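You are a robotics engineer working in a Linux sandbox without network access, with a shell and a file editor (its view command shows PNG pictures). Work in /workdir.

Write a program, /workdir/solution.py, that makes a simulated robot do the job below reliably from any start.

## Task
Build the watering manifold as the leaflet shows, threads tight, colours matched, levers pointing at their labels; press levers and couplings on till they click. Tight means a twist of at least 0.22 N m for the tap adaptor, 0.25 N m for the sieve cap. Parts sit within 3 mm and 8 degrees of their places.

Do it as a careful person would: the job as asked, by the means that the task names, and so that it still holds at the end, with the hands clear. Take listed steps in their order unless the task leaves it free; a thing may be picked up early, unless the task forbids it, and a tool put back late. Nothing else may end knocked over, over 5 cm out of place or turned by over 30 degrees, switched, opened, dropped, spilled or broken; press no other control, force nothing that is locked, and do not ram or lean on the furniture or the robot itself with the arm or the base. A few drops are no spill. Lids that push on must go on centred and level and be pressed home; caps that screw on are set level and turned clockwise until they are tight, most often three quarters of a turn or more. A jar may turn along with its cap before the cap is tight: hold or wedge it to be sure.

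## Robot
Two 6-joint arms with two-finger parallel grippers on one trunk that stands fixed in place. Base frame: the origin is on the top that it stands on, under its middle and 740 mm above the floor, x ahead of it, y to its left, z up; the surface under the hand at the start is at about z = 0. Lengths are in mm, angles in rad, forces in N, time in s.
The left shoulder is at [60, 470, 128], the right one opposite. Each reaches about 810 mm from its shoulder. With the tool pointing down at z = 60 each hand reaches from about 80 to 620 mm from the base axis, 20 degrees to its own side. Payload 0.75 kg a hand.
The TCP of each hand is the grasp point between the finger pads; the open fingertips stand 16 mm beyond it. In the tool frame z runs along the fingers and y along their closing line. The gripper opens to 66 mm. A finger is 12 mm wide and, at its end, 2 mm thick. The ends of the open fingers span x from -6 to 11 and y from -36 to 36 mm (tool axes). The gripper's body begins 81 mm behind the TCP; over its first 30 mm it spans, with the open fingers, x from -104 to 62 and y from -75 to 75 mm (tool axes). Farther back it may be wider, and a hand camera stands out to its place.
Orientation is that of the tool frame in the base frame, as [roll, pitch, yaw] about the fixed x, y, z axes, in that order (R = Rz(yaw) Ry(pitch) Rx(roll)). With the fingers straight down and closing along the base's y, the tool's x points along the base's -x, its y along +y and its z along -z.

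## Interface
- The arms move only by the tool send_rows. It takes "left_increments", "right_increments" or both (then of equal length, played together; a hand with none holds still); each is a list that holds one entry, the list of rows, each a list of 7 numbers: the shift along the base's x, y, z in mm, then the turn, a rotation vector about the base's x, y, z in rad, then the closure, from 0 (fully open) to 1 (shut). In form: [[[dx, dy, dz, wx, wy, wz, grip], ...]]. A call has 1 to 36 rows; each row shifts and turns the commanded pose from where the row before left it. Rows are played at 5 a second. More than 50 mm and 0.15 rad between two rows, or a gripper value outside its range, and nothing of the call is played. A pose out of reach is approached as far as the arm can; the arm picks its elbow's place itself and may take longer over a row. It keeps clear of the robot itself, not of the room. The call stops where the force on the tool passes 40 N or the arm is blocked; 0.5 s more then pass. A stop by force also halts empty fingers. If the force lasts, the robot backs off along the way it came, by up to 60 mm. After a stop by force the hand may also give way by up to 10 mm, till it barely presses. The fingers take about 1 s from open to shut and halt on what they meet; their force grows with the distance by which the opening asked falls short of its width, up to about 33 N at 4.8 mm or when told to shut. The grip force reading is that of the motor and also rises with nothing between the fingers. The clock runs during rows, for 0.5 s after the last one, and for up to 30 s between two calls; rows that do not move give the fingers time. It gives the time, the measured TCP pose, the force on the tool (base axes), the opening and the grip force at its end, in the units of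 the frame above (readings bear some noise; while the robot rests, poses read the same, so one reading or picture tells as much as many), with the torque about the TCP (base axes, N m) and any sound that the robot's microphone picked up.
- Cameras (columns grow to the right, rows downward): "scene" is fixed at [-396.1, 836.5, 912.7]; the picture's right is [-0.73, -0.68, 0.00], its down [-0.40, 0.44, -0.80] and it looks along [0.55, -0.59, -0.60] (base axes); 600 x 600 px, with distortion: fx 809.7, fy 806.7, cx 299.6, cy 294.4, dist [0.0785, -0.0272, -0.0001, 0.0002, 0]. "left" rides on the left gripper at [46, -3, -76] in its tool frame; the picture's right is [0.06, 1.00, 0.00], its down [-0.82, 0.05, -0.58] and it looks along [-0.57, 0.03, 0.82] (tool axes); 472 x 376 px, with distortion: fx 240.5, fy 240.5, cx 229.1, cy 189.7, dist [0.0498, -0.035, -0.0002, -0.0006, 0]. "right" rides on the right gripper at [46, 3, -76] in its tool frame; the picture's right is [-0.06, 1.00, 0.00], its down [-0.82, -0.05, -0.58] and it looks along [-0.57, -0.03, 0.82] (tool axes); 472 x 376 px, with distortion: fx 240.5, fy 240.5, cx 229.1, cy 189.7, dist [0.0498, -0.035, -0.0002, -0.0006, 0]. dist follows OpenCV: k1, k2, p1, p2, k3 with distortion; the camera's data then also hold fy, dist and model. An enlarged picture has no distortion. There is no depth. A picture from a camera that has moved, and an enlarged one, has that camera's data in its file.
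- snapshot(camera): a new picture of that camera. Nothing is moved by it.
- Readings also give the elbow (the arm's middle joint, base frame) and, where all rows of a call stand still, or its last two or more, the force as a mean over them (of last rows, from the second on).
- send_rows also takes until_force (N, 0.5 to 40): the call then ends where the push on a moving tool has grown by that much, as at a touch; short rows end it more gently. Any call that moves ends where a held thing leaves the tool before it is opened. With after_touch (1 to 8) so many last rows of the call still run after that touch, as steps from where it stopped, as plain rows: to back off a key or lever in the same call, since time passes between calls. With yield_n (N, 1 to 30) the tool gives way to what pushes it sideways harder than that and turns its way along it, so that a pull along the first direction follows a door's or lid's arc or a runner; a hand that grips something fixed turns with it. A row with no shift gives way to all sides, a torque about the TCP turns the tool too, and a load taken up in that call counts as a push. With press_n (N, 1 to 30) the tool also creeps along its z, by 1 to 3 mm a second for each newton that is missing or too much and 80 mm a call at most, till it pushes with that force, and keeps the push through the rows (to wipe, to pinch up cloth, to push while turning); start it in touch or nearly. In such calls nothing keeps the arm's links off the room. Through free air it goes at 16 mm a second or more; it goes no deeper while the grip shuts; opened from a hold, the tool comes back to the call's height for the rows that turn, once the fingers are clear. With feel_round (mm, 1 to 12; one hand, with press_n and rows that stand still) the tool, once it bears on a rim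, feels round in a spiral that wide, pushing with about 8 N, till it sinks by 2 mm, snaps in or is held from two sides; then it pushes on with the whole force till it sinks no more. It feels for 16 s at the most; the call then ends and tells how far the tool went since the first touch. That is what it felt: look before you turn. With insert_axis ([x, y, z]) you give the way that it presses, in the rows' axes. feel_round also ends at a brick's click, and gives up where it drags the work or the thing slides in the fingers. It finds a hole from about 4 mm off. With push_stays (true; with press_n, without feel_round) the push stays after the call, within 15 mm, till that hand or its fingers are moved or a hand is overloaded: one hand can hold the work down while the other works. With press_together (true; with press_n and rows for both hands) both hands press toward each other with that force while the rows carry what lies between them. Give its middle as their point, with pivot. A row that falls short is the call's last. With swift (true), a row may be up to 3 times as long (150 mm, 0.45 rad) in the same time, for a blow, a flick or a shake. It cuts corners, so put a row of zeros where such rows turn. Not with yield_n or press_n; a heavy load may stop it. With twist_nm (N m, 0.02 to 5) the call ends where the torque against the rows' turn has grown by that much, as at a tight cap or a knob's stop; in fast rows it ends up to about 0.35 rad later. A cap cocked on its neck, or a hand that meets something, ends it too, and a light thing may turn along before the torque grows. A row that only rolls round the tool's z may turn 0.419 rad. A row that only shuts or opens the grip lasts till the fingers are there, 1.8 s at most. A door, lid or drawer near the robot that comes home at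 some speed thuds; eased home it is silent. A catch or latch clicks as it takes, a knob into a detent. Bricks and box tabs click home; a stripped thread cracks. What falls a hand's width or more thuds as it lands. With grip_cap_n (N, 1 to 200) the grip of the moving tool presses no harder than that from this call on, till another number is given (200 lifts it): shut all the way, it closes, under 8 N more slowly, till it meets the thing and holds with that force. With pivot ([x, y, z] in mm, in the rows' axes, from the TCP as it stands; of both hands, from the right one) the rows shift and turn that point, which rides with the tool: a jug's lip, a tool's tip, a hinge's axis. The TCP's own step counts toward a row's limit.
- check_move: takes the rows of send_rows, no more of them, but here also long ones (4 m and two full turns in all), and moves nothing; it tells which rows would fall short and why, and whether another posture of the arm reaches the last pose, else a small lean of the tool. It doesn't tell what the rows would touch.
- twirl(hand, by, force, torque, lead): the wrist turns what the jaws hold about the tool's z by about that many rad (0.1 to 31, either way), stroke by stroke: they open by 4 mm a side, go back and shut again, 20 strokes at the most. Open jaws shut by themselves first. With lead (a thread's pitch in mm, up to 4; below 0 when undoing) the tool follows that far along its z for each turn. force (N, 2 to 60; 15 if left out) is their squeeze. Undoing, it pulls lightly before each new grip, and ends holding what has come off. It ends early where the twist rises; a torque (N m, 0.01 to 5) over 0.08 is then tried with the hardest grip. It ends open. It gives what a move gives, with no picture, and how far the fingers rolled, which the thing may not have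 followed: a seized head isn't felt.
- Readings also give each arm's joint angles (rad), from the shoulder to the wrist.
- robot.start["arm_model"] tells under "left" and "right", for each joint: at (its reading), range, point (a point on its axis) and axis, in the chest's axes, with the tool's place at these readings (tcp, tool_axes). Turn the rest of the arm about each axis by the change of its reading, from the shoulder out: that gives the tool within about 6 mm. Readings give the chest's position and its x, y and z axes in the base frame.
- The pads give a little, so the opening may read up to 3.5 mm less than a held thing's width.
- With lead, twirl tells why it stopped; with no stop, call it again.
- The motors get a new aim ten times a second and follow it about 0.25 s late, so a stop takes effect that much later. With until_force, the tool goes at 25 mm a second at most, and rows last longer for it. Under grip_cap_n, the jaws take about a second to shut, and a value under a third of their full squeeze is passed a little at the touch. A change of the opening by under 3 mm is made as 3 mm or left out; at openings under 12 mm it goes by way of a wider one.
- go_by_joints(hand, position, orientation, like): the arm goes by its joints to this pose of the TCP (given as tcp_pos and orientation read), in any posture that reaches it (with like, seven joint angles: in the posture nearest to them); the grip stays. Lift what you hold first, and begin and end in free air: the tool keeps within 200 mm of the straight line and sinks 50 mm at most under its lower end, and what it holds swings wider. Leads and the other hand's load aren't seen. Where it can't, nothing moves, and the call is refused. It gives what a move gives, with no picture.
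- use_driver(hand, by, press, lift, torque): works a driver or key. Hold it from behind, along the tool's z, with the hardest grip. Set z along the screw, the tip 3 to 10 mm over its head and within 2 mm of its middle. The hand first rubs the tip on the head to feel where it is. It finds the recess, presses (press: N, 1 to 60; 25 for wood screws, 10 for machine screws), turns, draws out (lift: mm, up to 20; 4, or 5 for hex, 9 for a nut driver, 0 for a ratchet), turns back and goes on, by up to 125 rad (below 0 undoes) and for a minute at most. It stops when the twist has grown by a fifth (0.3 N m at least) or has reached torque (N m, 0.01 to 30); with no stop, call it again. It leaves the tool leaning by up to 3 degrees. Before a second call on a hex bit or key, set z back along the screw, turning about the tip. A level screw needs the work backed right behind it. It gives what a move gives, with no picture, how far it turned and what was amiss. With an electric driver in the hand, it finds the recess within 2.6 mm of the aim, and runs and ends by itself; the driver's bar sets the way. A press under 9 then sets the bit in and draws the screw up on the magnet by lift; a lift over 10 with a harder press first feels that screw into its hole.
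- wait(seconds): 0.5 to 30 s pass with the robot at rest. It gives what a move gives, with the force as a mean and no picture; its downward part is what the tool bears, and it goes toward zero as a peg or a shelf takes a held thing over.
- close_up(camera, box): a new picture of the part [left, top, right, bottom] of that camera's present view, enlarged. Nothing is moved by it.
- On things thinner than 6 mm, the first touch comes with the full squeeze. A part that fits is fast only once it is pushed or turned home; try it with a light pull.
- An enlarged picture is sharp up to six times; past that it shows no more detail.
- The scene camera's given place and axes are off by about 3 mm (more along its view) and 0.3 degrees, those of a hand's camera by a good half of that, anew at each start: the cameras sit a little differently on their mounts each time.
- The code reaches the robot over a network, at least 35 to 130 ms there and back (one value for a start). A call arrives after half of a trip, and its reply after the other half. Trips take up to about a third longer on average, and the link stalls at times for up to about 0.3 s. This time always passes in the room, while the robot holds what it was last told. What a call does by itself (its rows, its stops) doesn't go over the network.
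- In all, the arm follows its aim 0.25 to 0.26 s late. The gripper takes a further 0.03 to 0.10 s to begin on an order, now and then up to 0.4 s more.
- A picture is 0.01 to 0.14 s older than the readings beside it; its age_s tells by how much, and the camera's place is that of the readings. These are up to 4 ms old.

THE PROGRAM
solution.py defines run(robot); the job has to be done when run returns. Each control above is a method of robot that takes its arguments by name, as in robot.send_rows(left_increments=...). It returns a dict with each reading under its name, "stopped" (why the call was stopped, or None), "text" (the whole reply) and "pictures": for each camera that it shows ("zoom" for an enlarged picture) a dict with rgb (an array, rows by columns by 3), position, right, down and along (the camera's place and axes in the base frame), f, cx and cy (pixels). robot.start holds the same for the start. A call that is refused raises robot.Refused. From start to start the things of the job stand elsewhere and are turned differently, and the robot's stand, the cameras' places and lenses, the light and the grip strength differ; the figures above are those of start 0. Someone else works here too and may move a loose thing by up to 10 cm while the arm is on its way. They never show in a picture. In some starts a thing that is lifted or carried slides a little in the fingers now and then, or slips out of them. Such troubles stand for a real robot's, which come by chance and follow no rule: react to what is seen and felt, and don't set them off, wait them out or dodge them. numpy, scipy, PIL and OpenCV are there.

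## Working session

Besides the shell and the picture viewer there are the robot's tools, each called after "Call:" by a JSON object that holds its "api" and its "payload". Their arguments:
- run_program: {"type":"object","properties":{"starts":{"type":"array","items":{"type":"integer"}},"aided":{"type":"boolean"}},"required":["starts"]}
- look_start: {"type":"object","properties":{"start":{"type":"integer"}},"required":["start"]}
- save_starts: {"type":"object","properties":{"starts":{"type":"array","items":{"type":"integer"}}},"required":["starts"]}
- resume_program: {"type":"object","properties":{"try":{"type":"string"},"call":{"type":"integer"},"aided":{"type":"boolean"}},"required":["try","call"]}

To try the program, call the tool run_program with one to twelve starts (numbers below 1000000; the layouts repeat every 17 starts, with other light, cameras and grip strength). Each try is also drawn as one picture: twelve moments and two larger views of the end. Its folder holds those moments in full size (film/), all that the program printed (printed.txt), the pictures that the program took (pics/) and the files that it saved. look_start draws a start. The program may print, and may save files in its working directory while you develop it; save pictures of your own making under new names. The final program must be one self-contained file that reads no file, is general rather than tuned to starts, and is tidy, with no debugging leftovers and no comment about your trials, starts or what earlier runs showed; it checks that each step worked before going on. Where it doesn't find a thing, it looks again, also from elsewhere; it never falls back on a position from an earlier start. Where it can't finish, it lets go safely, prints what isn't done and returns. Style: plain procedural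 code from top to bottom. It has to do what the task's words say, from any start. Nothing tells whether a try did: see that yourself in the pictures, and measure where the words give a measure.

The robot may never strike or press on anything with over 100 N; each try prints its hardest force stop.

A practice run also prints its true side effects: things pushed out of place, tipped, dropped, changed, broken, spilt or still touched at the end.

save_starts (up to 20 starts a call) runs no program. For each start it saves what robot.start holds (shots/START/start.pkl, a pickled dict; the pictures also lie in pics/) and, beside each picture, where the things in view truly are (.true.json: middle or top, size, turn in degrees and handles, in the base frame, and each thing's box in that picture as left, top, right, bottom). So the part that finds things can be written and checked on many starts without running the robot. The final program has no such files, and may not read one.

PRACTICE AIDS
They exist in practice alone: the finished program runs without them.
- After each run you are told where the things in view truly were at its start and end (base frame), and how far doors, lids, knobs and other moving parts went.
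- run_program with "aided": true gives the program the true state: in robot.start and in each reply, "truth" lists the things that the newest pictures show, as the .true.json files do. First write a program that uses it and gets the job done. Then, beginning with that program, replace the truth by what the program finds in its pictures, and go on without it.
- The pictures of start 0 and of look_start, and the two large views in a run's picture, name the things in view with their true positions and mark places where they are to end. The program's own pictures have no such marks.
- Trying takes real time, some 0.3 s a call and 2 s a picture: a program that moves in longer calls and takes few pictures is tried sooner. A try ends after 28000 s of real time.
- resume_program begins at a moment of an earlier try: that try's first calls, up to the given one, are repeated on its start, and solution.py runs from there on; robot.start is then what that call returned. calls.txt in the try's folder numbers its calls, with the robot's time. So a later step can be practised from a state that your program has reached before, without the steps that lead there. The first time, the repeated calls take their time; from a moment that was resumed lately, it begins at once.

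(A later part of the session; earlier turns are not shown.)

```bash
cd /workdir && cp -r src src_019; for s in 1 2 5 6 9 11; do echo == $s; grep "PRINT\|!!\|CRASH\|end;\|prepare" runs/019_start$s/say.txt | cut -c1-200; done
```

```text
== 1
[116 146s] prepare [] 18 ['board', 'leaflet', 'left', 'post', 'pot', 'right', 'tray'] cpu 42
[457 529s]    !! left hand out of reach, approached as far as the arm can: row 2 (row 2: the arm would meet the robot's body; short by 7.0 mm and 0.0 rad)
[457 529s] PRINT adaptor of the red outlet: the left arm stopped: out of reach
[466 537s]    !! left hand out of reach, approached as far as the arm can: row 1 (row 1: the arm would meet the robot's body; short by 5.0 mm and 0.0 rad)
[466 537s] PRINT adaptor of the red outlet: the left arm stopped: out of reach
[475 546s]    !! left hand out of reach, approached as far as the arm can: row 1 (row 1: the arm would meet the robot's body; short by 5.0 mm and 0.017 rad)
[475 546s] PRINT adaptor of the red outlet: the left arm stopped: out of reach
[484 555s]    !! left hand out of reach, approached as far as the arm can: row 1 (row 1: the arm would meet the robot's body; short by 6.0 mm and 0.0 rad)
[484 555s] PRINT adaptor of the red outlet: the left arm stopped: out of reach
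[1320 1524s] PRINT coupling of the red outlet: the fingers closed to 0.0 mm on the coupling
[1334 1544s] PRINT coupling of the red outlet: the fingers closed to 0.0 mm on the coupling
[1678 1940s] PRINT The manifold is built.
[1678 1940s] end; cpu 85
== 2
[167 181s] prepare [] 19 ['board', 'leaflet', 'left', 'post', 'pot', 'right', 'tray'] cpu 51
[171 187s] PRINT sieve: the sieve is no longer where it was
[486 544s] PRINT valve of the blue outlet: the valve is not seen as it should be in the hand
[1058 1243s] PRINT adaptor of the orange outlet: the adaptor is no longer where it was
[1268 1495s] PRINT lever of the yellow outlet: no way is clear to take the lever
[1271 1498s] PRINT lever of the yellow outlet: no way is clear to take the lever
[1271 1498s] PRINT lever of the yellow outlet: no way is clear to take the lever
[1271 1498s] PRINT lever of the yellow outlet: no way is clear to take the lever
[1271 1498s] PRINT lever of the yellow outlet: no way is clear to take the lever
[1271 1498s] PRINT lever of the yellow outlet: no way is clear to take the lever
[1271 1498s] PRINT lever of the yellow outlet: no way is clear to take the lever
[1271 1498s] PRINT lever of the yellow outlet: no way is clear to take the lever
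[1272 1505s] PRINT Not done: lever of the yellow outlet, lever of the blue outlet, lever of the orange outlet, coupling of the red outlet, coupling of the yellow outlet, coupling of the blue outlet, c
[1272 1505s] end; cpu 77
== 5
[111 150s] prepare [] 18 ['board', 'leaflet', 'left', 'post', 'pot', 'right', 'tray'] cpu 42
[121 175s] PRINT sieve: the sieve sits badly in the hand
[1342 1621s] PRINT coupling of the blue outlet: the fingers closed to 0.0 mm on the coupling
[1358 1643s] PRINT coupling of the blue outlet: the fingers closed to 0.0 mm on the coupling
[1373 1664s] PRINT coupling of the blue outlet: the fingers closed to 0.0 mm on the coupling
[1388 1685s] PRINT coupling of the blue outlet: the fingers closed to 20.5 mm on the coupling
[1570 1915s] PRINT coupling of the orange outlet: the fingers closed to 21.4 mm on the coupling
[1584 1941s]    !! stopped in row 5 (left hand): the force on the tool passed its limit at 49 N (the readings are from after the stop); the commanded pose is now the measured one
[1584 1941s] PRINT coupling of the orange outlet: the left arm stopped: stopped in row 5 (left hand): the force on the tool passed its limit at 49 N (the readings are from after the stop); the command
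[1592 1950s]    !! stopped in row 5 (left hand): the force on the tool passed its limit at 50 N (the readings are from after the stop); the commanded pose is now the measured one
[1592 1950s] PRINT coupling of the orange outlet: the left arm stopped: stopped in row 5 (left hand): the force on the tool passed its limit at 50 N (the readings are from after the stop); the command
[1602 1963s] PRINT coupling of the orange outlet: the fingers closed to 0.0 mm on the coupling
[1618 1991s] PRINT coupling of the orange outlet: the fingers closed to 0.0 mm on the coupling
[1630 2015s]    !! stopped in row 5 (left hand): the force on the tool passed its limit at 49 N (the readings are from after the stop); the commanded pose is now the measured one
[1630 2015s] PRINT coupling of the orange outlet: the left arm stopped: stopped in row 5 (left hand): the force on the tool passed its limit at 49 N (the readings are from after the stop); the command
[1640 2027s] PRINT coupling of the orange outlet: the fingers closed to 0.0 mm on the coupling
[1656 2054s] PRINT coupling of the orange outlet: the fingers closed to 0.0 mm on the coupling
[1658 2060s] PRINT Not done: coupling of the orange outlet, coupling of the red outlet
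[1658 2060s] end; cpu 98
== 6
[110 150s] prepare [] 18 ['board', 'leaflet', 'left', 'post', 'pot', 'right', 'tray'] cpu 42
[120 175s] PRINT sieve: the sieve sits badly in the hand
[723 895s] PRINT adaptor of the yellow outlet: the adaptor is no longer where it was
[1109 1349s] PRINT lever of the orange outlet: the lever is not home
[1427 1747s] PRINT coupling of the yellow outlet: the coupling is no longer where it was
[1578 1934s] PRINT The manifold is built.
[1578 1934s] end; cpu 78
== 9
[116 147s] prepare [] 18 ['board', 'leaflet', 'left', 'post', 'pot', 'right', 'tray'] cpu 45
[389 454s] PRINT valve of the blue outlet: the valve is not seen as it should be in the hand
[1213 1404s]    !! stopped in row 2 (right hand): the force on the tool passed its limit at 42 N (the readings are from after the stop); the commanded pose is now the measured one
[1213 1404s] PRINT lever of the yellow outlet: the right arm stopped: stopped in row 2 (right hand): the force on the tool passed its limit at 42 N (the readings are from after the stop); the commande
[1728 1987s] PRINT The manifold is built.
[1728 1987s] end; cpu 85
== 11
[118 182s] prepare [] 18 ['board', 'leaflet', 'left', 'post', 'pot', 'right', 'tray'] cpu 42
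[611 774s] PRINT adaptor of the yellow outlet: the adaptor is no longer where it was
[1630 2037s] PRINT The manifold is built.
[1630 2037s] end; cpu 78
```

```bash
cd /workdir && ls && wc -l src/*.py && cat mk.sh
```

```text
dev.py
devlog.py
e1.py
e2.py
e3.py
e4.py
ed.py
g1.py
g2.pkl
g2.py
g3.py
g4.py
g5.pkl
g5.py
g6.pkl
g6.py
g7.py
gb.pkl
gp.pkl
k1.py
k2.py
k3.py
kin_dev.txt
lib.py
m1.py
m2.py
m3.py
m4.py
m5.py
mk.sh
mont.py
p1.py
pics
r1.py
runs
shapes_dev.py
shots
solution.py
src
src_019
start0
startkeys.txt
t.py
t2.py
t3.py
t4.py
t5.py
t6.py
v
   89 src/a_head.py
   90 src/b_shapes.py
  211 src/c_vision.py
  242 src/d_arms.py
  317 src/e_find.py
  204 src/f_handle.py
  103 src/g_plan.py
  265 src/h_build.py
 1521 total
#!/bin/bash
cd /workdir; cat src/*.py "$@" devlog.py > solution.py; python3 -c "import solution" && python3 -m pyflakes solution.py 2>/dev/null | grep -v redefinition
```

```bash
cd /workdir && cat src/a_head.py src/b_shapes.py
```

```text
"""Builds the watering manifold of the leaflet: sieve, cap, valves, adaptors, levers, couplings.

Lengths are in mm and angles in rad. A pose is a 4 x 4 matrix in the base frame. Everything is found
by fitting simple solid models to the pictures; the board also serves to calibrate the two arms.
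"""
import re
from itertools import islice, product
from types import SimpleNamespace

import cv2
import numpy as np
from scipy.optimize import least_squares
from scipy.spatial import ConvexHull
from scipy.spatial.transform import Rotation

HANDS = ("left", "right")
SIDE = {"left": 1, "right": -1}
OTHER = {"left": "right", "right": "left"}
COLOURS = ("red", "yellow", "blue", "orange")
X, Y, Z = np.eye(3)
DOWN = np.diag([-1.0, 1.0, -1.0])


# ---------------------------------------------------------------- poses

def turn(vector):
    return cv2.Rodrigues(np.asarray(vector, float))[0]


def turn_of(matrix):
    return Rotation.from_matrix(matrix[:3, :3]).as_rotvec()


def pose(place=(0, 0, 0), axes=np.eye(3)):
    matrix = np.eye(4)
    matrix[:3, :3], matrix[:3, 3] = axes, place
    return matrix


def inverse(matrix):
    return pose(-matrix[:3, :3].T @ matrix[:3, 3], matrix[:3, :3].T)


def apply(matrix, points):
    return np.asarray(points, float) @ matrix[:3, :3].T + matrix[:3, 3]


def shifted(matrix, shift):
    return pose(matrix[:3, 3] + shift, matrix[:3, :3])


def heading(vector):
    return np.arctan2(vector[1], vector[0])


def length(vector):
    return float(np.linalg.norm(vector))


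def unit(vectors):
    return vectors / np.maximum(np.linalg.norm(vectors, axis=-1, keepdims=True), 1e-9)


def wrapped(angle):
    return (angle + np.pi) % (2 * np.pi) - np.pi


def solid(colour, points):
    """A convex body: its corners, and its faces as planes."""
    points = np.array(points, float)
    planes = np.unique(ConvexHull(points).equations.round(4), axis=0)
    middle = (points.min(0) + points.max(0)) / 2
    return {"colour": colour, "points": points, "planes": planes, "middle": middle,
            "radius": np.linalg.norm(points - middle, axis=1).max()}


def turned(colour, profile, x=0.0, y=0.0, sides=40):
    """A round body about z from (height, radius) pairs."""
    angles = np.arange(sides) * 2 * np.pi / sides
    return solid(colour, [(x + r * np.cos(a), y + r * np.sin(a), z) for z, r in profile for a in angles])


def block(colour, low, high, rounding=0.0):
    """A box, with its edges rounded."""
    low, high = np.array(low) + rounding, np.array(high) - rounding
    arc = unit(np.array([(i, j, 3 - i - j) for i in range(4) for j in range(4 - i)], float)) if rounding else np.zeros((1, 3))
    signs = [np.array((i, j, k)) for i in (-1, 1) for j in (-1, 1) for k in (-1, 1)]
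    return solid(colour, np.vstack([np.where(s > 0, high, low) + rounding * s * arc for s in signs]))



# ---------------------------------------------------------------- what the things look like

# Hue range (degrees) and strength ramp of the coloured materials; brightness range of the neutral ones.
HUES = {"red": (-28, 20, 0.45, 0.65), "orange": (-67, -30, 0.55, 0.75), "yellow": (-102, -70, 0.62, 0.85),
        "blue": (110, 165, 0.25, 0.45), "green": (-170, -112, 0.12, 0.3), "brass": (-95, -50, 0.25, 0.5),
        "clay": (-50, -15, 0.5, 0.65)}
SHADES = {"white": (0.95, 9), "grey": (0.3, 2.2), "black": (0, 0.8), "plain": (0, 9)}

# The board's frame lies on the table under the middle of the four outlets, with y toward the sieve.
OUTLET_Y = dict(zip(COLOURS, (97.5, 32.5, -32.5, -97.5)))
SOCKET_Y, STEM_X, LABEL_X = 177.5, -65.0, -105.0
PLATE_TOP, DISC_TOP, STEM_TOP, NECK_TOP, SOCKET_TOP = 14.0, 35.6, 46.0, 66.3, 83.3


def board_solids():
    solids = [block("board", (-114.8, -137.1, 2), (39, 221.7, PLATE_TOP)),
              block("green", (-19.4, -122.2, 13.2), (19.4, 201.2, 49.8), 7.5),
              block("unknown", (-19.4, -122.2, PLATE_TOP), (19.4, 201.2, 19)),
              turned("unknown", [(PLATE_TOP, 22), (21, 22)], 0, SOCKET_Y, 16),
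              turned("green", [(PLATE_TOP, 21.1), (SOCKET_TOP, 22.4)], 0, SOCKET_Y),
              turned("bore", [(SOCKET_TOP, 16.2), (SOCKET_TOP + 0.05, 16.2)], 0, SOCKET_Y),
              block("unknown", (-13, 200, 18), (13, 236, 44), 7)]
    for colour, y in OUTLET_Y.items():
        stem = [(DISC_TOP, 3.3), (STEM_TOP - 1, 3.3), (STEM_TOP, 2.3)]
        solids += [block(colour, (LABEL_X - 8, y - 28, PLATE_TOP), (LABEL_X + 8, y + 28, PLATE_TOP + 0.1)),
                   turned("green", [(43, 13.4), (NECK_TOP, 13.4)], 0, y),
                   turned("bore", [(NECK_TOP, 8.43), (NECK_TOP + 0.05, 8.43)], 0, y),
                   block("green", (STEM_X, y - 9.7, 12.7), (0, y + 9.7, 33), 8.8),
                   turned("green", [(PLATE_TOP, 13.6), (DISC_TOP, 13.6)], STEM_X, y),
                   solid("brass", [(STEM_X + i * r, y + j * r, z) for z, r in stem for i in (-1, 1) for j in (-1, 1)])]
    return solids + [turned("grey", [(PLATE_TOP, 3.85), (PLATE_TOP + 0.6, 3.85)], x, y, 16)
                     for x in (29.4, -79.8) for y in (212.3, -128.7)]


def part_solids(kind, colour):
    """A part as it sits on the manifold, with the origin in the middle of its underside."""
    if kind == "sieve":
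        return [turned("black", [(0, 14.3), (1.2, 15.5), (5.3, 15.5)]), turned("mesh", [(5.3, 14.8), (40.7, 14.8)]),
                turned("black", [(40.7, 15.5), (44.8, 15.5), (46.2, 14.1)])]
    if kind == "cap":
        return [turned("black", [(0, 27.2), (24.3, 27.2), (26.7, 24.8)])]
    if kind == "valve":
        return [turned("black", [(0, 7), (0.8, 7.8), (14, 7.8)]), turned("white", [(14, 10.45), (22.1, 10.45), (23, 9.55)]),
                turned("black", [(23, 4.8), (23.2, 4.8)])]
    if kind == "adaptor":
        return [turned("grey", [(0, 18.75), (22.2, 18.75), (23, 18)]), turned("grey", [(23, 7.7), (41, 7.7), (43.1, 5.6)]),
                turned("black", [(43.1, 3.8), (43.2, 3.8)])]
    if kind == "lever":
        return [block(colour, (-10, -10, 0), (10, 10, 16), 1.3), block(colour, (-36, -6, 0.3), (-8, 6, 16.2), 3)]
    return [turned(colour, [(0, 14.5), (0.6, 15.1), (21.5, 15.1), (22.1, 14.5)]),
            turned(colour, [(22.1, 12), (34.9, 12), (36.1, 10.8)]), turned("black", [(36.1, 5.3), (45, 5.55), (50, 4.3)])]


def finger_solids(opening):
    """The fingers as they hide things from the hand's camera, in the tool's frame."""
    sections = [(17, -7, 7.5, 3.5), (-70, -22, 26, 35)]
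    return [solid("unknown", [(x, side * (opening / 2 + y), z) for z, back, front, thick in sections
                              for x in (back, front) for y in (-1, thick)]) for side in (-1, 1)]


def hand_points(opening):
    """Points all over the fingers and the gripper's body, in the tool's frame."""
    fingers = [(x * (6.5 + 0.18 * back), side * (opening / 2 + y * (2 + 0.36 * back)), 16 - back)
               for back in (0, 8, 18, 30, 45, 62, 80) for x in (-1, 0, 1) for y in (0, 1) for side in (-1, 1)]
    body = [(x, y, z) for x in np.linspace(-104, 62, 7) for y in np.linspace(-75, 75, 7) for z in (-81, -130)]
    return np.array(fingers + body + [(x, y, -200) for x in (-50, 50) for y in (-50, 50)])


BOARD = board_solids()
LEAFLET = [solid("unknown", [(x, y, z) for x, z in ((0, 0), (148, 264), (200, 0)) for y in (-211, 211)])]
POT = [turned("unknown", [(0, 54), (137, 79)], sides=16)]
TRAY = [solid("unknown", [(i * x, j * y, z) for x, y, z in ((146, 96, 0), (156, 105, 52)) for i in (-1, 1) for j in (-1, 1)])]
POST = [turned("unknown", [(0, 58), (110, 58)], sides=16), turned("unknown", [(110, 35), (260, 35)], -35, sides=8)]
ARM_FOOT = [turned("unknown", [(0, 108), (12, 108)], -10, sides=16), turned("unknown", [(0, 70), (150, 60)], sides=16)]
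# The robot keeps its hands out of this space round each arm's foot.
KEEP_OUT = [turned("unknown", [(0, 124), (96, 124)], sides=24)]

# Spots by which the large things are recognised: a colour, 1 if they have it or -1 if they lack it, and the spots.
BOARD_MARKS = [("green", 1, [(0, y, 50) for y in range(-110, 160, 12)]),
               ("green", 1, [(x, y, 34) for x in (-70, -55, -40) for y in OUTLET_Y.values()]),
               *((colour, 1, [(LABEL_X, y + step, PLATE_TOP) for step in range(-24, 25, 8)]) for colour, y in OUTLET_Y.items())]
LEAFLET_MARKS = [("white", sign, [(0.49 * up, y, max(0.87 * up, 0)) for up, y in [(7 * sign, y) for y in range(-200, 201, 20)]
                                  + [(up, side * (210 - 7 * sign)) for up in range(10, 200, 20) for side in (-1, 1)]])
                 for sign in (1, -1)]
TRAY_MARKS = [("green", sign, [(x * (150 - 9 * sign), y * (100 - 9 * sign), 50) for x in np.linspace(-1, 1, 13)
                               for y in np.linspace(-1, 1, 9) if 1 in (abs(x), abs(y))]) for sign in (1, -1)]
POT_MARKS = [("clay", 1, [(r * np.cos(a), r * np.sin(a), z) for z, r in ((15, 48), (70, 60), (130, 72))
                          for a in np.arange(12) * np.pi / 6])]
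```

```bash
cd /workdir && cat src/c_vision.py src/d_arms.py
```

```text
# ---------------------------------------------------------------- pictures

def make_view(picture, level=110.0):
    """A picture without distortion, with the camera's pose and the colour measures of its pixels."""
    rgb = picture["rgb"].astype(np.float32)
    logs = np.log(cv2.GaussianBlur(rgb, (0, 0), 1.0) + 4)
    warm, cool = logs[..., 0] - logs[..., 1], logs[..., 2] - logs[..., 1]
    light = np.exp(logs).mean(2)
    wood = (warm > 0.13) & (warm < 0.36) & (cool > -0.33) & (cool < -0.13) & (light > 45)
    if wood.mean() > 0.12:
        level = float(np.median(light[wood]))
        warm -= np.clip(np.median(warm[wood]) - 0.23, -0.07, 0.07)
        cool -= np.clip(np.median(cool[wood]) + 0.24, -0.07, 0.07)
    axes = np.array([picture["right"], picture["down"], picture["along"]]).T
    return {"rgb": rgb, "level": level, "light": light / level, "warm": warm, "cool": cool, "maps": {},
            "camera": pose(picture["position"], Rotation.from_matrix(axes).as_matrix()),
            "f": picture["f"], "centre": np.array([picture["cx"], picture["cy"]]),
            "size": np.array(rgb.shape[1::-1])}


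def ramp(values, zero, one):
    return np.clip((values - zero) / (one - zero), 0, 1)


def likeness(view, colour):
    """How much each pixel looks like a material, from 0 to 1."""
    if colour not in view["maps"]:
        warm, cool, light = view["warm"], view["cool"], view["light"]
        strength, hue = np.hypot(warm, cool), np.degrees(np.arctan2(cool, warm))
        if colour in HUES:
            low, high, weak, strong = HUES[colour]
            result = ramp(hue, low - 5, low + 3) * ramp(hue, high + 5, high - 3) * ramp(strength, weak, strong)
        elif colour in SHADES:
            low, high = SHADES[colour]
            result = np.maximum(ramp(0.7 * (warm - cool), 0.28, 0.17) * ramp(strength, 0.42, 0.28),
                                ramp(light, 0.36, 0.24) * ramp(strength, 0.7, 0.5))
            result *= ramp(light, 0.8 * low - 0.01, 1.15 * low) * ramp(light, 1.25 * high, 0.9 * high)
        elif colour == "mesh":
            result = ramp(light, 0.35, 0.55) * ramp(strength, 0.55, 0.4)
        elif colour == "bore":
            result = ramp(warm, 0.05, -0.1) * ramp(np.log(light), np.log(0.9), np.log(0.2))
        elif colour == "board":
            result = ramp(cool, -0.3, -0.4) * ramp(cool, -0.8, -0.65) * ramp(warm, 0.03, 0.13) * ramp(warm, 0.48, 0.38)
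        else:
            result = ramp(0.7 * (warm - cool), 0.14, 0.25) * ramp(strength, 0.6, 0.48) * ramp(warm, 0.02, 0.1)
        view["maps"][colour] = result.astype(np.float32)
    return view["maps"][colour]


def project(view, points):
    local = apply(inverse(view["camera"]), points)
    return local[..., :2] / np.maximum(local[..., 2:], 1.0) * view["f"] + view["centre"]


def rays(view, pixels):
    flat = (np.asarray(pixels, float) - view["centre"]) / view["f"]
    return unit(np.concatenate([flat, np.ones_like(flat[..., :1])], -1)) @ view["camera"][:3, :3].T


def on_plane(view, pixels, height):
    eye, ways = view["camera"][:3, 3], rays(view, pixels)
    return eye + ways * ((height - eye[2]) / np.minimum(ways[..., 2:], -1e-3))


def sample(image, pixels):
    pixels = np.asarray(pixels, np.float32).reshape(len(pixels), -1, 2)
    return cv2.remap(image, pixels[..., 0], pixels[..., 1], cv2.INTER_LINEAR, borderMode=cv2.BORDER_REPLICATE)


def cast(view, pixels, bodies):
    """The first solid of the bodies, (solids, pose) each, behind each pixel: its number (or -1) and distance."""
    ways = rays(view, pixels)
    first, depth, number = np.full(len(ways), -1), np.full(len(ways), 1e6), -1
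    for solids, place in bodies:
        eye, local = apply(inverse(place), view["camera"][:3, 3]), ways @ place[:3, :3]
        for part in solids:
            number += 1
            toward = part["middle"] - eye
            near = np.flatnonzero(toward @ toward - np.maximum(local @ toward, 0) ** 2 < part["radius"] ** 2)
            if len(near):
                normals = part["planes"][:, :3]
                slopes = local[near] @ normals.T
                steps = -(normals @ eye + part["planes"][:, 3]) / np.where(abs(slopes) < 1e-9, 1e-9, slopes)
                enter = np.where(slopes <= -1e-9, steps, 0).max(1)
                hit = (enter < np.where(slopes > -1e-9, steps, 1e6).min(1)) & (enter < depth[near])
                first[near[hit]], depth[near[hit]] = number, enter[hit]
    return first, depth


def outline(view, solids, place, others, spacing=6.0):
    """Points on those outlines of a body's solids that should show as a change of colour."""
    points, normals, owners = [], [], []
    eye, ahead = view["camera"][:3, 3], view["camera"][:3, 2]
    for number, part in enumerate(solids):
        corners = apply(place, part["points"])
        corners = corners[(corners - eye) @ ahead > 12]
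        if part["colour"] in ("unknown", "mesh") or len(corners) < 4:
            continue
        flat = project(view, corners)
        if (flat.max(0) < 0).any() or (flat.min(0) > view["size"]).any():
            continue
        ring = cv2.convexHull(flat.astype(np.float32), returnPoints=False)[:, 0]
        ring = np.append(ring, ring[0])
        sides = np.diff(flat[ring], axis=0)
        along = np.append(0, np.cumsum(np.linalg.norm(sides, axis=1)))
        count = int(np.clip(along[-1] / spacing, 8, 160))
        where = np.interp((np.arange(count) + 0.5) * along[-1] / count, along, np.arange(len(ring)))
        side = np.minimum(where.astype(int), len(sides) - 1)
        share = (where - side)[:, None]
        points.append(corners[ring[side]] * (1 - share) + corners[ring[side + 1]] * share)
        normals.append(unit(sides[side] @ [[0, -1], [1, 0]]))
        owners.append(np.full(count, number))
    if not points:
        return np.zeros((0, 3)), np.zeros((0, 2)), np.zeros(0, str), np.zeros(0, int)
    points, normals, owners = np.vstack(points), np.vstack(normals), np.concatenate(owners)
    pixels = project(view, points)
    keep = ((pixels > 5) & (pixels < view["size"] - 6)).all(1)
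    points, normals, owners, pixels = points[keep], normals[keep], owners[keep], pixels[keep]
    bodies = [(solids, place)] + list(others)
    colours = np.array([part["colour"] for body in bodies for part in body[0]] + ["wood"])
    first, depth = cast(view, np.vstack([pixels + step * normals for step in (-0.7, -2.5, 0.7, 3.0)]), bodies)
    first, depth = first.reshape(4, -1), depth.reshape(4, -1)
    own = colours[owners]
    keep = (first[0] == owners) & (colours[first[1]] == own)
    for outside in (2, 3):
        keep &= (colours[first[outside]] != own) & (colours[first[outside]] != "unknown")
    keep &= depth[2] > np.linalg.norm(points - eye, axis=1) - 2.5
    return points[keep], normals[keep], own[keep], owners[keep]


def edge_scores(view, pixels, normals, colours, offsets, gap=2.0):
    """How plainly each outline point's colour ends there, with the point moved by each of its offsets."""
    scores = np.zeros(offsets.shape[:2], np.float32)
    for colour in np.unique(colours):
        rows = colours == colour
        image = likeness(view, colour)
        if gap > 2:
            image = cv2.GaussianBlur(image, (0, 0), gap / 2)
        spots, step = pixels[rows, None] + offsets[rows], gap * normals[rows, None]
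        scores[rows] = (sample(image, spots - step) - sample(image, spots + step)) * (2.0 if colour == "bore" else 1.0)
    return scores


def best_shift(view, points, normals, colours, reach, finest=1.0):
    """The shift of an outline in the picture that suits it best, and how well it then suits."""
    pixels, shift, score = project(view, points), np.zeros(2), 0.0
    while True:
        step = max(reach / 8, finest)
        grid = shift + step * np.mgrid[-8:9, -8:9].reshape(2, -1).T
        scores = edge_scores(view, pixels, normals, colours, np.broadcast_to(grid, (len(pixels), len(grid), 2)),
                             max(2.0, step)).mean(0)
        shift, score = grid[scores.argmax()], scores.max()
        if step == finest:
            return shift, score
        reach = 1.5 * step


def find_edges(view, pixels, normals, colours, reach):
    """How far outward each outline point lies from the picture's edge, and whether it has one."""
    steps = np.arange(-reach, reach + 0.1, 0.5)
    scores = edge_scores(view, pixels, normals, colours, normals[:, None] * steps[None, :, None])
    scores = cv2.blur(scores, (3, 1))
    best = (scores * (1 - 0.35 * (steps / reach) ** 2)).argmax(1)
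    offsets, strength = steps[best], scores[np.arange(len(best)), best]
    across = np.arange(-3.5, 3.6, 0.5)
    for _ in range(2):
        line = pixels[:, None] + normals[:, None] * (offsets[:, None] + across)[..., None]
        profile = sum(sample(view["rgb"], line + k * (normals @ [[0, 1], [-1, 0]])[:, None]) for k in (-2, -1, 0, 1, 2)) / 5
        inside, outside = profile[:, :3].mean(1), profile[:, -3:].mean(1)
        change = inside - outside
        share = ((profile[:, 3:-3] - outside[:, None]) * change[:, None]).sum(2) / ((change ** 2).sum(1)[:, None] + 1)
        offsets = offsets + np.clip(np.clip(share, -0.2, 1.2).sum(1) * 0.5 - 2.25, -1.5, 1.5)
    return offsets, (strength > 0.25) & (np.linalg.norm(change, axis=1) > 9)


def fit(view, solids, start, others, spread, about=None, reach=6.0):
    """Moves a body from its expected pose till its outline lies on the picture's edges.

    spread tells how far it may shift along and turn about the axes of the pose `about`, and reach how far
    off it may be in the picture. Returns the pose, the share of the outline that was met, and what the
    picture tells of the six freedoms (an information matrix).
    """
    about = start if about is None else about
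    spread, state = np.maximum(spread, 1e-5), np.zeros(6)
    place, share, information = start, 0.0, np.zeros((6, 6))
    for span in [reach] * (reach > 6) + [wide for wide in (14.0, 9.0) if wide < reach] + [6.0, 4.0, 3.0, 2.0]:
        whole = span == reach > 6
        points, normals, colours, _ = outline(view, solids, place, others)
        if len(points) < 12:
            return place, 0.0, np.zeros((6, 6))
        pixels, local = project(view, points), apply(inverse(place), points)
        if whole:
            offsets, found = normals @ best_shift(view, points, normals, colours, span)[0], np.ones(len(points), bool)
        else:
            offsets, found = find_edges(view, pixels, normals, colours, span)
        goal = (pixels * normals).sum(1) + offsets
        for _ in range(5):
            def misses(values):
                moved = about @ pose(values[:3], turn(values[3:])) @ inverse(about) @ start
                return (project(view, apply(moved, local)) * normals).sum(1) - goal
            miss = misses(state)
            slopes = np.array([misses(state + step) - miss for step in np.eye(6) * 1e-4]).T / 1e-4
            weights = found / (1 + (miss / (span / 3.5)) ** 2) ** 2 * 3 / min(span, 12) ** 2
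            information = slopes.T @ (slopes * weights[:, None])
            state = state - np.linalg.solve(information + np.diag(spread ** -2.0),
                                            slopes.T @ (weights * miss) + state / spread ** 2)
        place = about @ pose(state[:3], turn(state[3:])) @ inverse(about) @ start
        share = float((found & (abs(misses(state)) < 1.5)).mean())
    return place, share, information



# ---------------------------------------------------------------- the arms

JOINT_AXES = (Z, Y, Y, Z, Y, Z)
LINKS = np.array([(0, 0, 0), (60, 0, 300), (0, 0, 0), (0, 0, 300), (0, 0, 0), (0, 0, 200)], float)
LOWEST = np.array([-2.6, -1.6, 0.4, -2.0, 0.35, -2.85])
HIGHEST = np.array([2.6, 1.17, 2.85, 2.0, 2.15, 2.85])
# How far each joint's aim must lead it before it moves, how far it droops, and its stiffness (N mm a rad).
FRICTION = np.array([2.0, 11.0, 5.5, 1.5, 1.5, 1.5]) * 1e-3
DROOP = np.array([0, -16, -8, 0, 0, 0]) * 1e-3
STIFFNESS = np.array([43, 265, 227, 10, 37, 10]) * 1e3
# An upward force reading (N) that the joints' friction alone doesn't give.
TOUCH = 6.5


class Trouble(Exception):
    """A step did not go as it should."""


def make_arm(robot, hand):
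    chest = pose(robot.start["chest position"], np.transpose(robot.start["chest axes"]))
    arm = SimpleNamespace(hand=hand, shoulder=apply(chest, robot.start["arm_model"][hand]["point"][1]),
                          errors=np.zeros(13), slack=np.zeros(6), opening=66.0, load=None)
    read(arm, robot.start)
    arm.first_reading, arm.keep_out = arm.reading, (KEEP_OUT, pose(arm.shoulder * [1, 1, 0]))
    arm.aim = arm.parking = pose(arm.shoulder * [1, 1, 0] + [250, 0, 280], DOWN)
    read(arm, robot.go_by_joints(hand=hand, position=arm.aim[:3, 3].tolist(), orientation=[np.pi, 0, np.pi]))
    return arm


def read(arm, reply):
    arm.reading = pose(reply[arm.hand + "_tcp_pos"],
                       Rotation.from_euler("xyz", reply[arm.hand + "_orientation"]).as_matrix())
    arm.joints = angles(arm, arm.reading)
    arm.width = reply[arm.hand + "_grip_width"]
    arm.push, arm.twist = reply[arm.hand + "_ft_force"][2], reply[arm.hand + "_moment"][2]


def links(arm, joints):
    """The tool's pose at these joint angles, and how each joint shifts the tool."""
    place, points, axes = pose(arm.shoulder), [], []
    for angle, axis, link in zip(joints, JOINT_AXES, LINKS):
        points.append(place[:3, 3])
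        axes.append(place[:3, :3] @ axis)
        place = place @ pose(axes=turn(axis * angle)) @ pose(link)
    return place, np.cross(axes, place[:3, 3] - points)


def tool_pose(arm, joints=None, errors=None):
    """Where the tool truly is: errors holds the joints' offsets, the camera's on its mount, and the height's."""
    joints, errors = arm.joints if joints is None else joints, arm.errors if errors is None else errors
    return shifted(links(arm, joints + errors[:6])[0], errors[12] * Z)


def mount(errors):
    return pose(errors[6:9], turn(errors[9:12]))


def angles(arm, tool):
    """The joint angles for a pose of the tool, with the elbow up."""
    wrist = apply(tool, -LINKS[5]) - arm.shoulder
    upper, lower, crook = length(LINKS[1]), length(LINKS[3]), np.arctan2(LINKS[1, 0], LINKS[1, 2])
    bend = np.arccos(np.clip((wrist @ wrist - upper ** 2 - lower ** 2) / (2 * upper * lower), -1, 1))
    slope = np.arctan2(length(wrist[:2]), wrist[2]) - np.arctan2(lower * np.sin(bend), upper + lower * np.cos(bend))
    rest = turn(-Y * (slope + bend)) @ turn(-Z * heading(wrist)) @ tool[:3, :3]
    return np.array([heading(wrist), slope - crook, bend + crook, heading(rest[:, 2]),
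                     np.arccos(np.clip(rest[2, 2], -1, 1)), np.arctan2(rest[2, 1], -rest[2, 0])])


def joints_for(arm, tool):
    """The joint readings at which the tool truly has this pose."""
    return angles(arm, shifted(tool, -arm.errors[12] * Z)) - arm.errors[:6]


def reachable(arm, tool, margin=0.0):
    joints = joints_for(arm, tool)
    return bool(((joints > LOWEST + margin) & (joints < HIGHEST - margin)).all())


def send(job, arm, aims, touching):
    """Leads the motors' aim through these joint angles, a row for each."""
    rows, marks, last = [], [], arm.joints + arm.slack
    droop = angles(arm, arm.aim) - last
    for aim in aims:
        here, arm.aim = arm.aim, links(arm, aim + droop)[0]
        step = np.append(arm.aim[:3, 3] - here[:3, 3], turn_of(arm.aim[:3, :3] @ here[:3, :3].T))
        count = int(max(length(step[:3]) / 48, length(step[3:]) / 0.145)) + 1
        rows += [(step / count).tolist() + [float(1 - arm.opening / 66)]] * count
        marks += list(np.linspace(last, aim, count + 1)[1:])
        last = aim
    for first in range(0, len(rows), 36):
        reply = job.robot.send_rows(**{arm.hand + "_increments": [rows[first:first + 36]]})
        read(arm, reply)
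        for sound in re.findall("snap|click|pop", str(reply.get("heard"))):
            job.clicked = sound != "pop"
        if reply["stopped"] or "out of reach" in reply["text"]:
            arm.aim, arm.slack = links(arm, arm.joints + DROOP)[0], np.zeros(6)
            raise Trouble(f"the {arm.hand} arm stopped: {reply['stopped'] or 'out of reach'}")
        lead = marks[min(first + 36, len(rows)) - 1] - arm.joints
        arm.slack = lead if touching or arm.push > TOUCH else np.clip(lead, -FRICTION, FRICTION)


def follow(job, arm, path, touching=False):
    """Moves the tool through these poses, each joint's aim leading it by what its friction takes."""
    joints, slack, aims = arm.joints, np.clip(arm.slack, -FRICTION, FRICTION), []
    for tool in path:
        change = joints_for(arm, tool) - joints
        moving = abs(change) > 6e-4
        joints, slack = joints + change * moving, np.where(moving, np.sign(change) * FRICTION, slack)
        aims.append(joints + slack)
    send(job, arm, aims, touching)


def blend(first, second, share):
    axes = turn(share * turn_of(second[:3, :3] @ first[:3, :3].T)) @ first[:3, :3]
    return pose(first[:3, 3] + share * (second[:3, 3] - first[:3, 3]), axes)


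def paced(corners, pace):
    """Poses along straight legs through the corners, starting and ending gently, at most pace mm apart."""
    legs = [max(length(b[:3, 3] - a[:3, 3]) / pace, length(turn_of(b[:3, :3] @ a[:3, :3].T)) / 0.12, 1e-6)
            for a, b in zip(corners, corners[1:])]
    count = int(sum(legs) + 2.2)
    speeds = np.minimum(np.minimum(np.arange(count) + 1, count - np.arange(count)) / 3, 1) * np.ones(count)
    places = np.interp(np.cumsum(speeds) / speeds.sum() * sum(legs), np.append(0, np.cumsum(legs)), range(len(corners)))
    starts = np.minimum(places.astype(int), len(legs) - 1)
    return [blend(corners[i], corners[i + 1], place - i) for i, place in zip(starts, places)]


def move(job, arm, goal, pace=20.0, touching=False):
    follow(job, arm, paced([tool_pose(arm), goal], pace), touching)


def creep(job, arm, goal, touching=False):
    """A small step toward a pose. The big joints stick, so the wrist makes up for their least changes."""
    goal = blend(tool_pose(arm), goal, 0.75)
    change = joints_for(arm, goal) - arm.joints
    change[:3] *= abs(change[:3]) > 0.002
    rest = goal[:3, 3] - tool_pose(arm, arm.joints + change)[:3, 3]
    change[3:5] += np.linalg.lstsq(links(arm, arm.joints)[1][3:5].T, rest, rcond=None)[0]
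    follow(job, arm, [tool_pose(arm, arm.joints + change)] * 2, touching)


def settle(job, arm, goal):
    """Brings the tool to a pose in free air, and corrects what it misses that by."""
    move(job, arm, goal)
    for _ in range(4):
        miss = apply(inverse(tool_pose(arm)), goal[:3, 3])
        if length(miss[:2]) < 1.0 and abs(miss[2]) < 1.5 or arm.push > TOUCH:
            return
        creep(job, arm, goal)


def bearing(arm, tool, force):
    """The motors' aim with which the tool, held up at this pose, pushes down with this force."""
    joints = joints_for(arm, tool)
    give = links(arm, joints)[1] @ (-force * Z) / STIFFNESS
    return joints + give + np.clip(give * 4, -FRICTION, FRICTION)


def ease_off(job, arm):
    """Takes the push and the twist off what the tool touches, without ever pulling on it."""
    leads = np.linspace(arm.slack, np.clip(arm.slack, -FRICTION / 2, FRICTION / 2), 4)[1:]
    send(job, arm, arm.joints + leads, True)


def set_opening(job, arm, opening, touching=False):
    arm.opening = float(np.clip(opening, 0, 66))
    send(job, arm, [arm.joints + arm.slack], touching)


def gap(points, bodies, limit=40.0):
    """How far these points keep from the bodies, (solids, pose) each; below 0 where they are inside one."""
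    for solids, place in bodies:
        local = apply(inverse(place), points)
        middles, radii = np.array([part["middle"] for part in solids]), np.array([part["radius"] for part in solids])
        near = np.linalg.norm(local - middles[:, None], axis=2) < radii[:, None] + max(limit, 0)
        for number in np.flatnonzero(near.any(1)):
            planes = solids[number]["planes"]
            limit = min(limit, (local[near[number]] @ planes[:, :3].T + planes[:, 3]).max(1).min())
    return limit


def bodies_of(job, *without):
    """All that stands on the table, but for these parts and those in the hands."""
    skipped = list(without) + [arm.load for arm in job.arms.values()]
    parts = [(part.solids, part.place) for part in job.parts if not any(part is other for other in skipped)]
    return parts + list(job.fixtures.values())


def raised(arm, tool, height, way=Z):
    """The pose that lies this far along a way from the tool's, or as far as the arm's reach allows."""
    return next((up for up in (shifted(tool, way * step) for step in np.arange(height, 0, -5)) if reachable(arm, up)), tool)


def swing(arm, start, goal, height, radius):
    """The corners of a way that rises to a height, draws in to a radius about the shoulder and swings over."""
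    ends = []
    for end in (start, goal):
        out = (end[:3, 3] - arm.shoulder) * [1, 1, 0]
        rise = max(height - end[2, 3], 0)
        ends.append((raised(arm, end, rise), shifted(end, rise * Z - unit(out) * max(length(out) - radius, 0))))
    joints = [joints_for(arm, inner) for _, inner in ends]
    polar = [np.array([heading(out), length(out[:2]), out[2]]) for out in (inner[:3, 3] - arm.shoulder for _, inner in ends)]
    arc = []
    for share in np.linspace(0, 1, int(max(abs(joints[1] - joints[0]) / [0.12, 0.25, 0.25, 0.4, 0.4, 0.4])) + 2):
        angle, out, up = polar[0] + share * (polar[1] - polar[0])
        axes = tool_pose(arm, joints[0] + share * (joints[1] - joints[0]))[:3, :3]
        arc.append(pose(arm.shoulder + [out * np.cos(angle), out * np.sin(angle), up], axes))
    return [start, ends[0][0]] + arc + [ends[1][0], goal]


def travel(job, arm, goal):
    """Takes the hand, with what it holds, to a pose by the lowest and most direct way that is clear."""
    points, bodies, start = hand_points(arm.width), bodies_of(job) + [arm.keep_out], tool_pose(arm)
    if arm.load:
        points = np.vstack([points] + [apply(arm.load.in_hand, part["points"][::5]) for part in arm.load.solids])
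    enough = min(25, gap(apply(start, points), bodies) - 2, gap(apply(goal, points), bodies) - 2)
    best, best_gap = None, -np.inf
    for height, radius in [(h, r) for h in (110, 150, 190, 230) for r in (900, 480, 400, 320)] + [(320, 400)]:
        corners = swing(arm, start, goal, height, radius)
        if all(reachable(arm, corner, -0.1) for corner in corners[2:]):
            room = gap(np.vstack([apply(tool, points) for tool in paced(corners, 30)]), bodies, 25)
            if room > best_gap:
                best, best_gap = corners, room
            if room >= enough:
                break
    if best is None or best_gap < min(0, enough):
        raise Trouble(f"no clear way for the {arm.hand} arm")
    follow(job, arm, paced(best, 36))


def park(job, arm):
    if length(arm.parking[:3, 3] - tool_pose(arm)[:3, 3]) > 40:
        travel(job, arm, arm.parking)


def take_turn(job, hand):
    """The arm that is to work next, with the other one out of its way."""
    park(job, job.arms[OTHER[hand]])
    return job.arms[hand]
```

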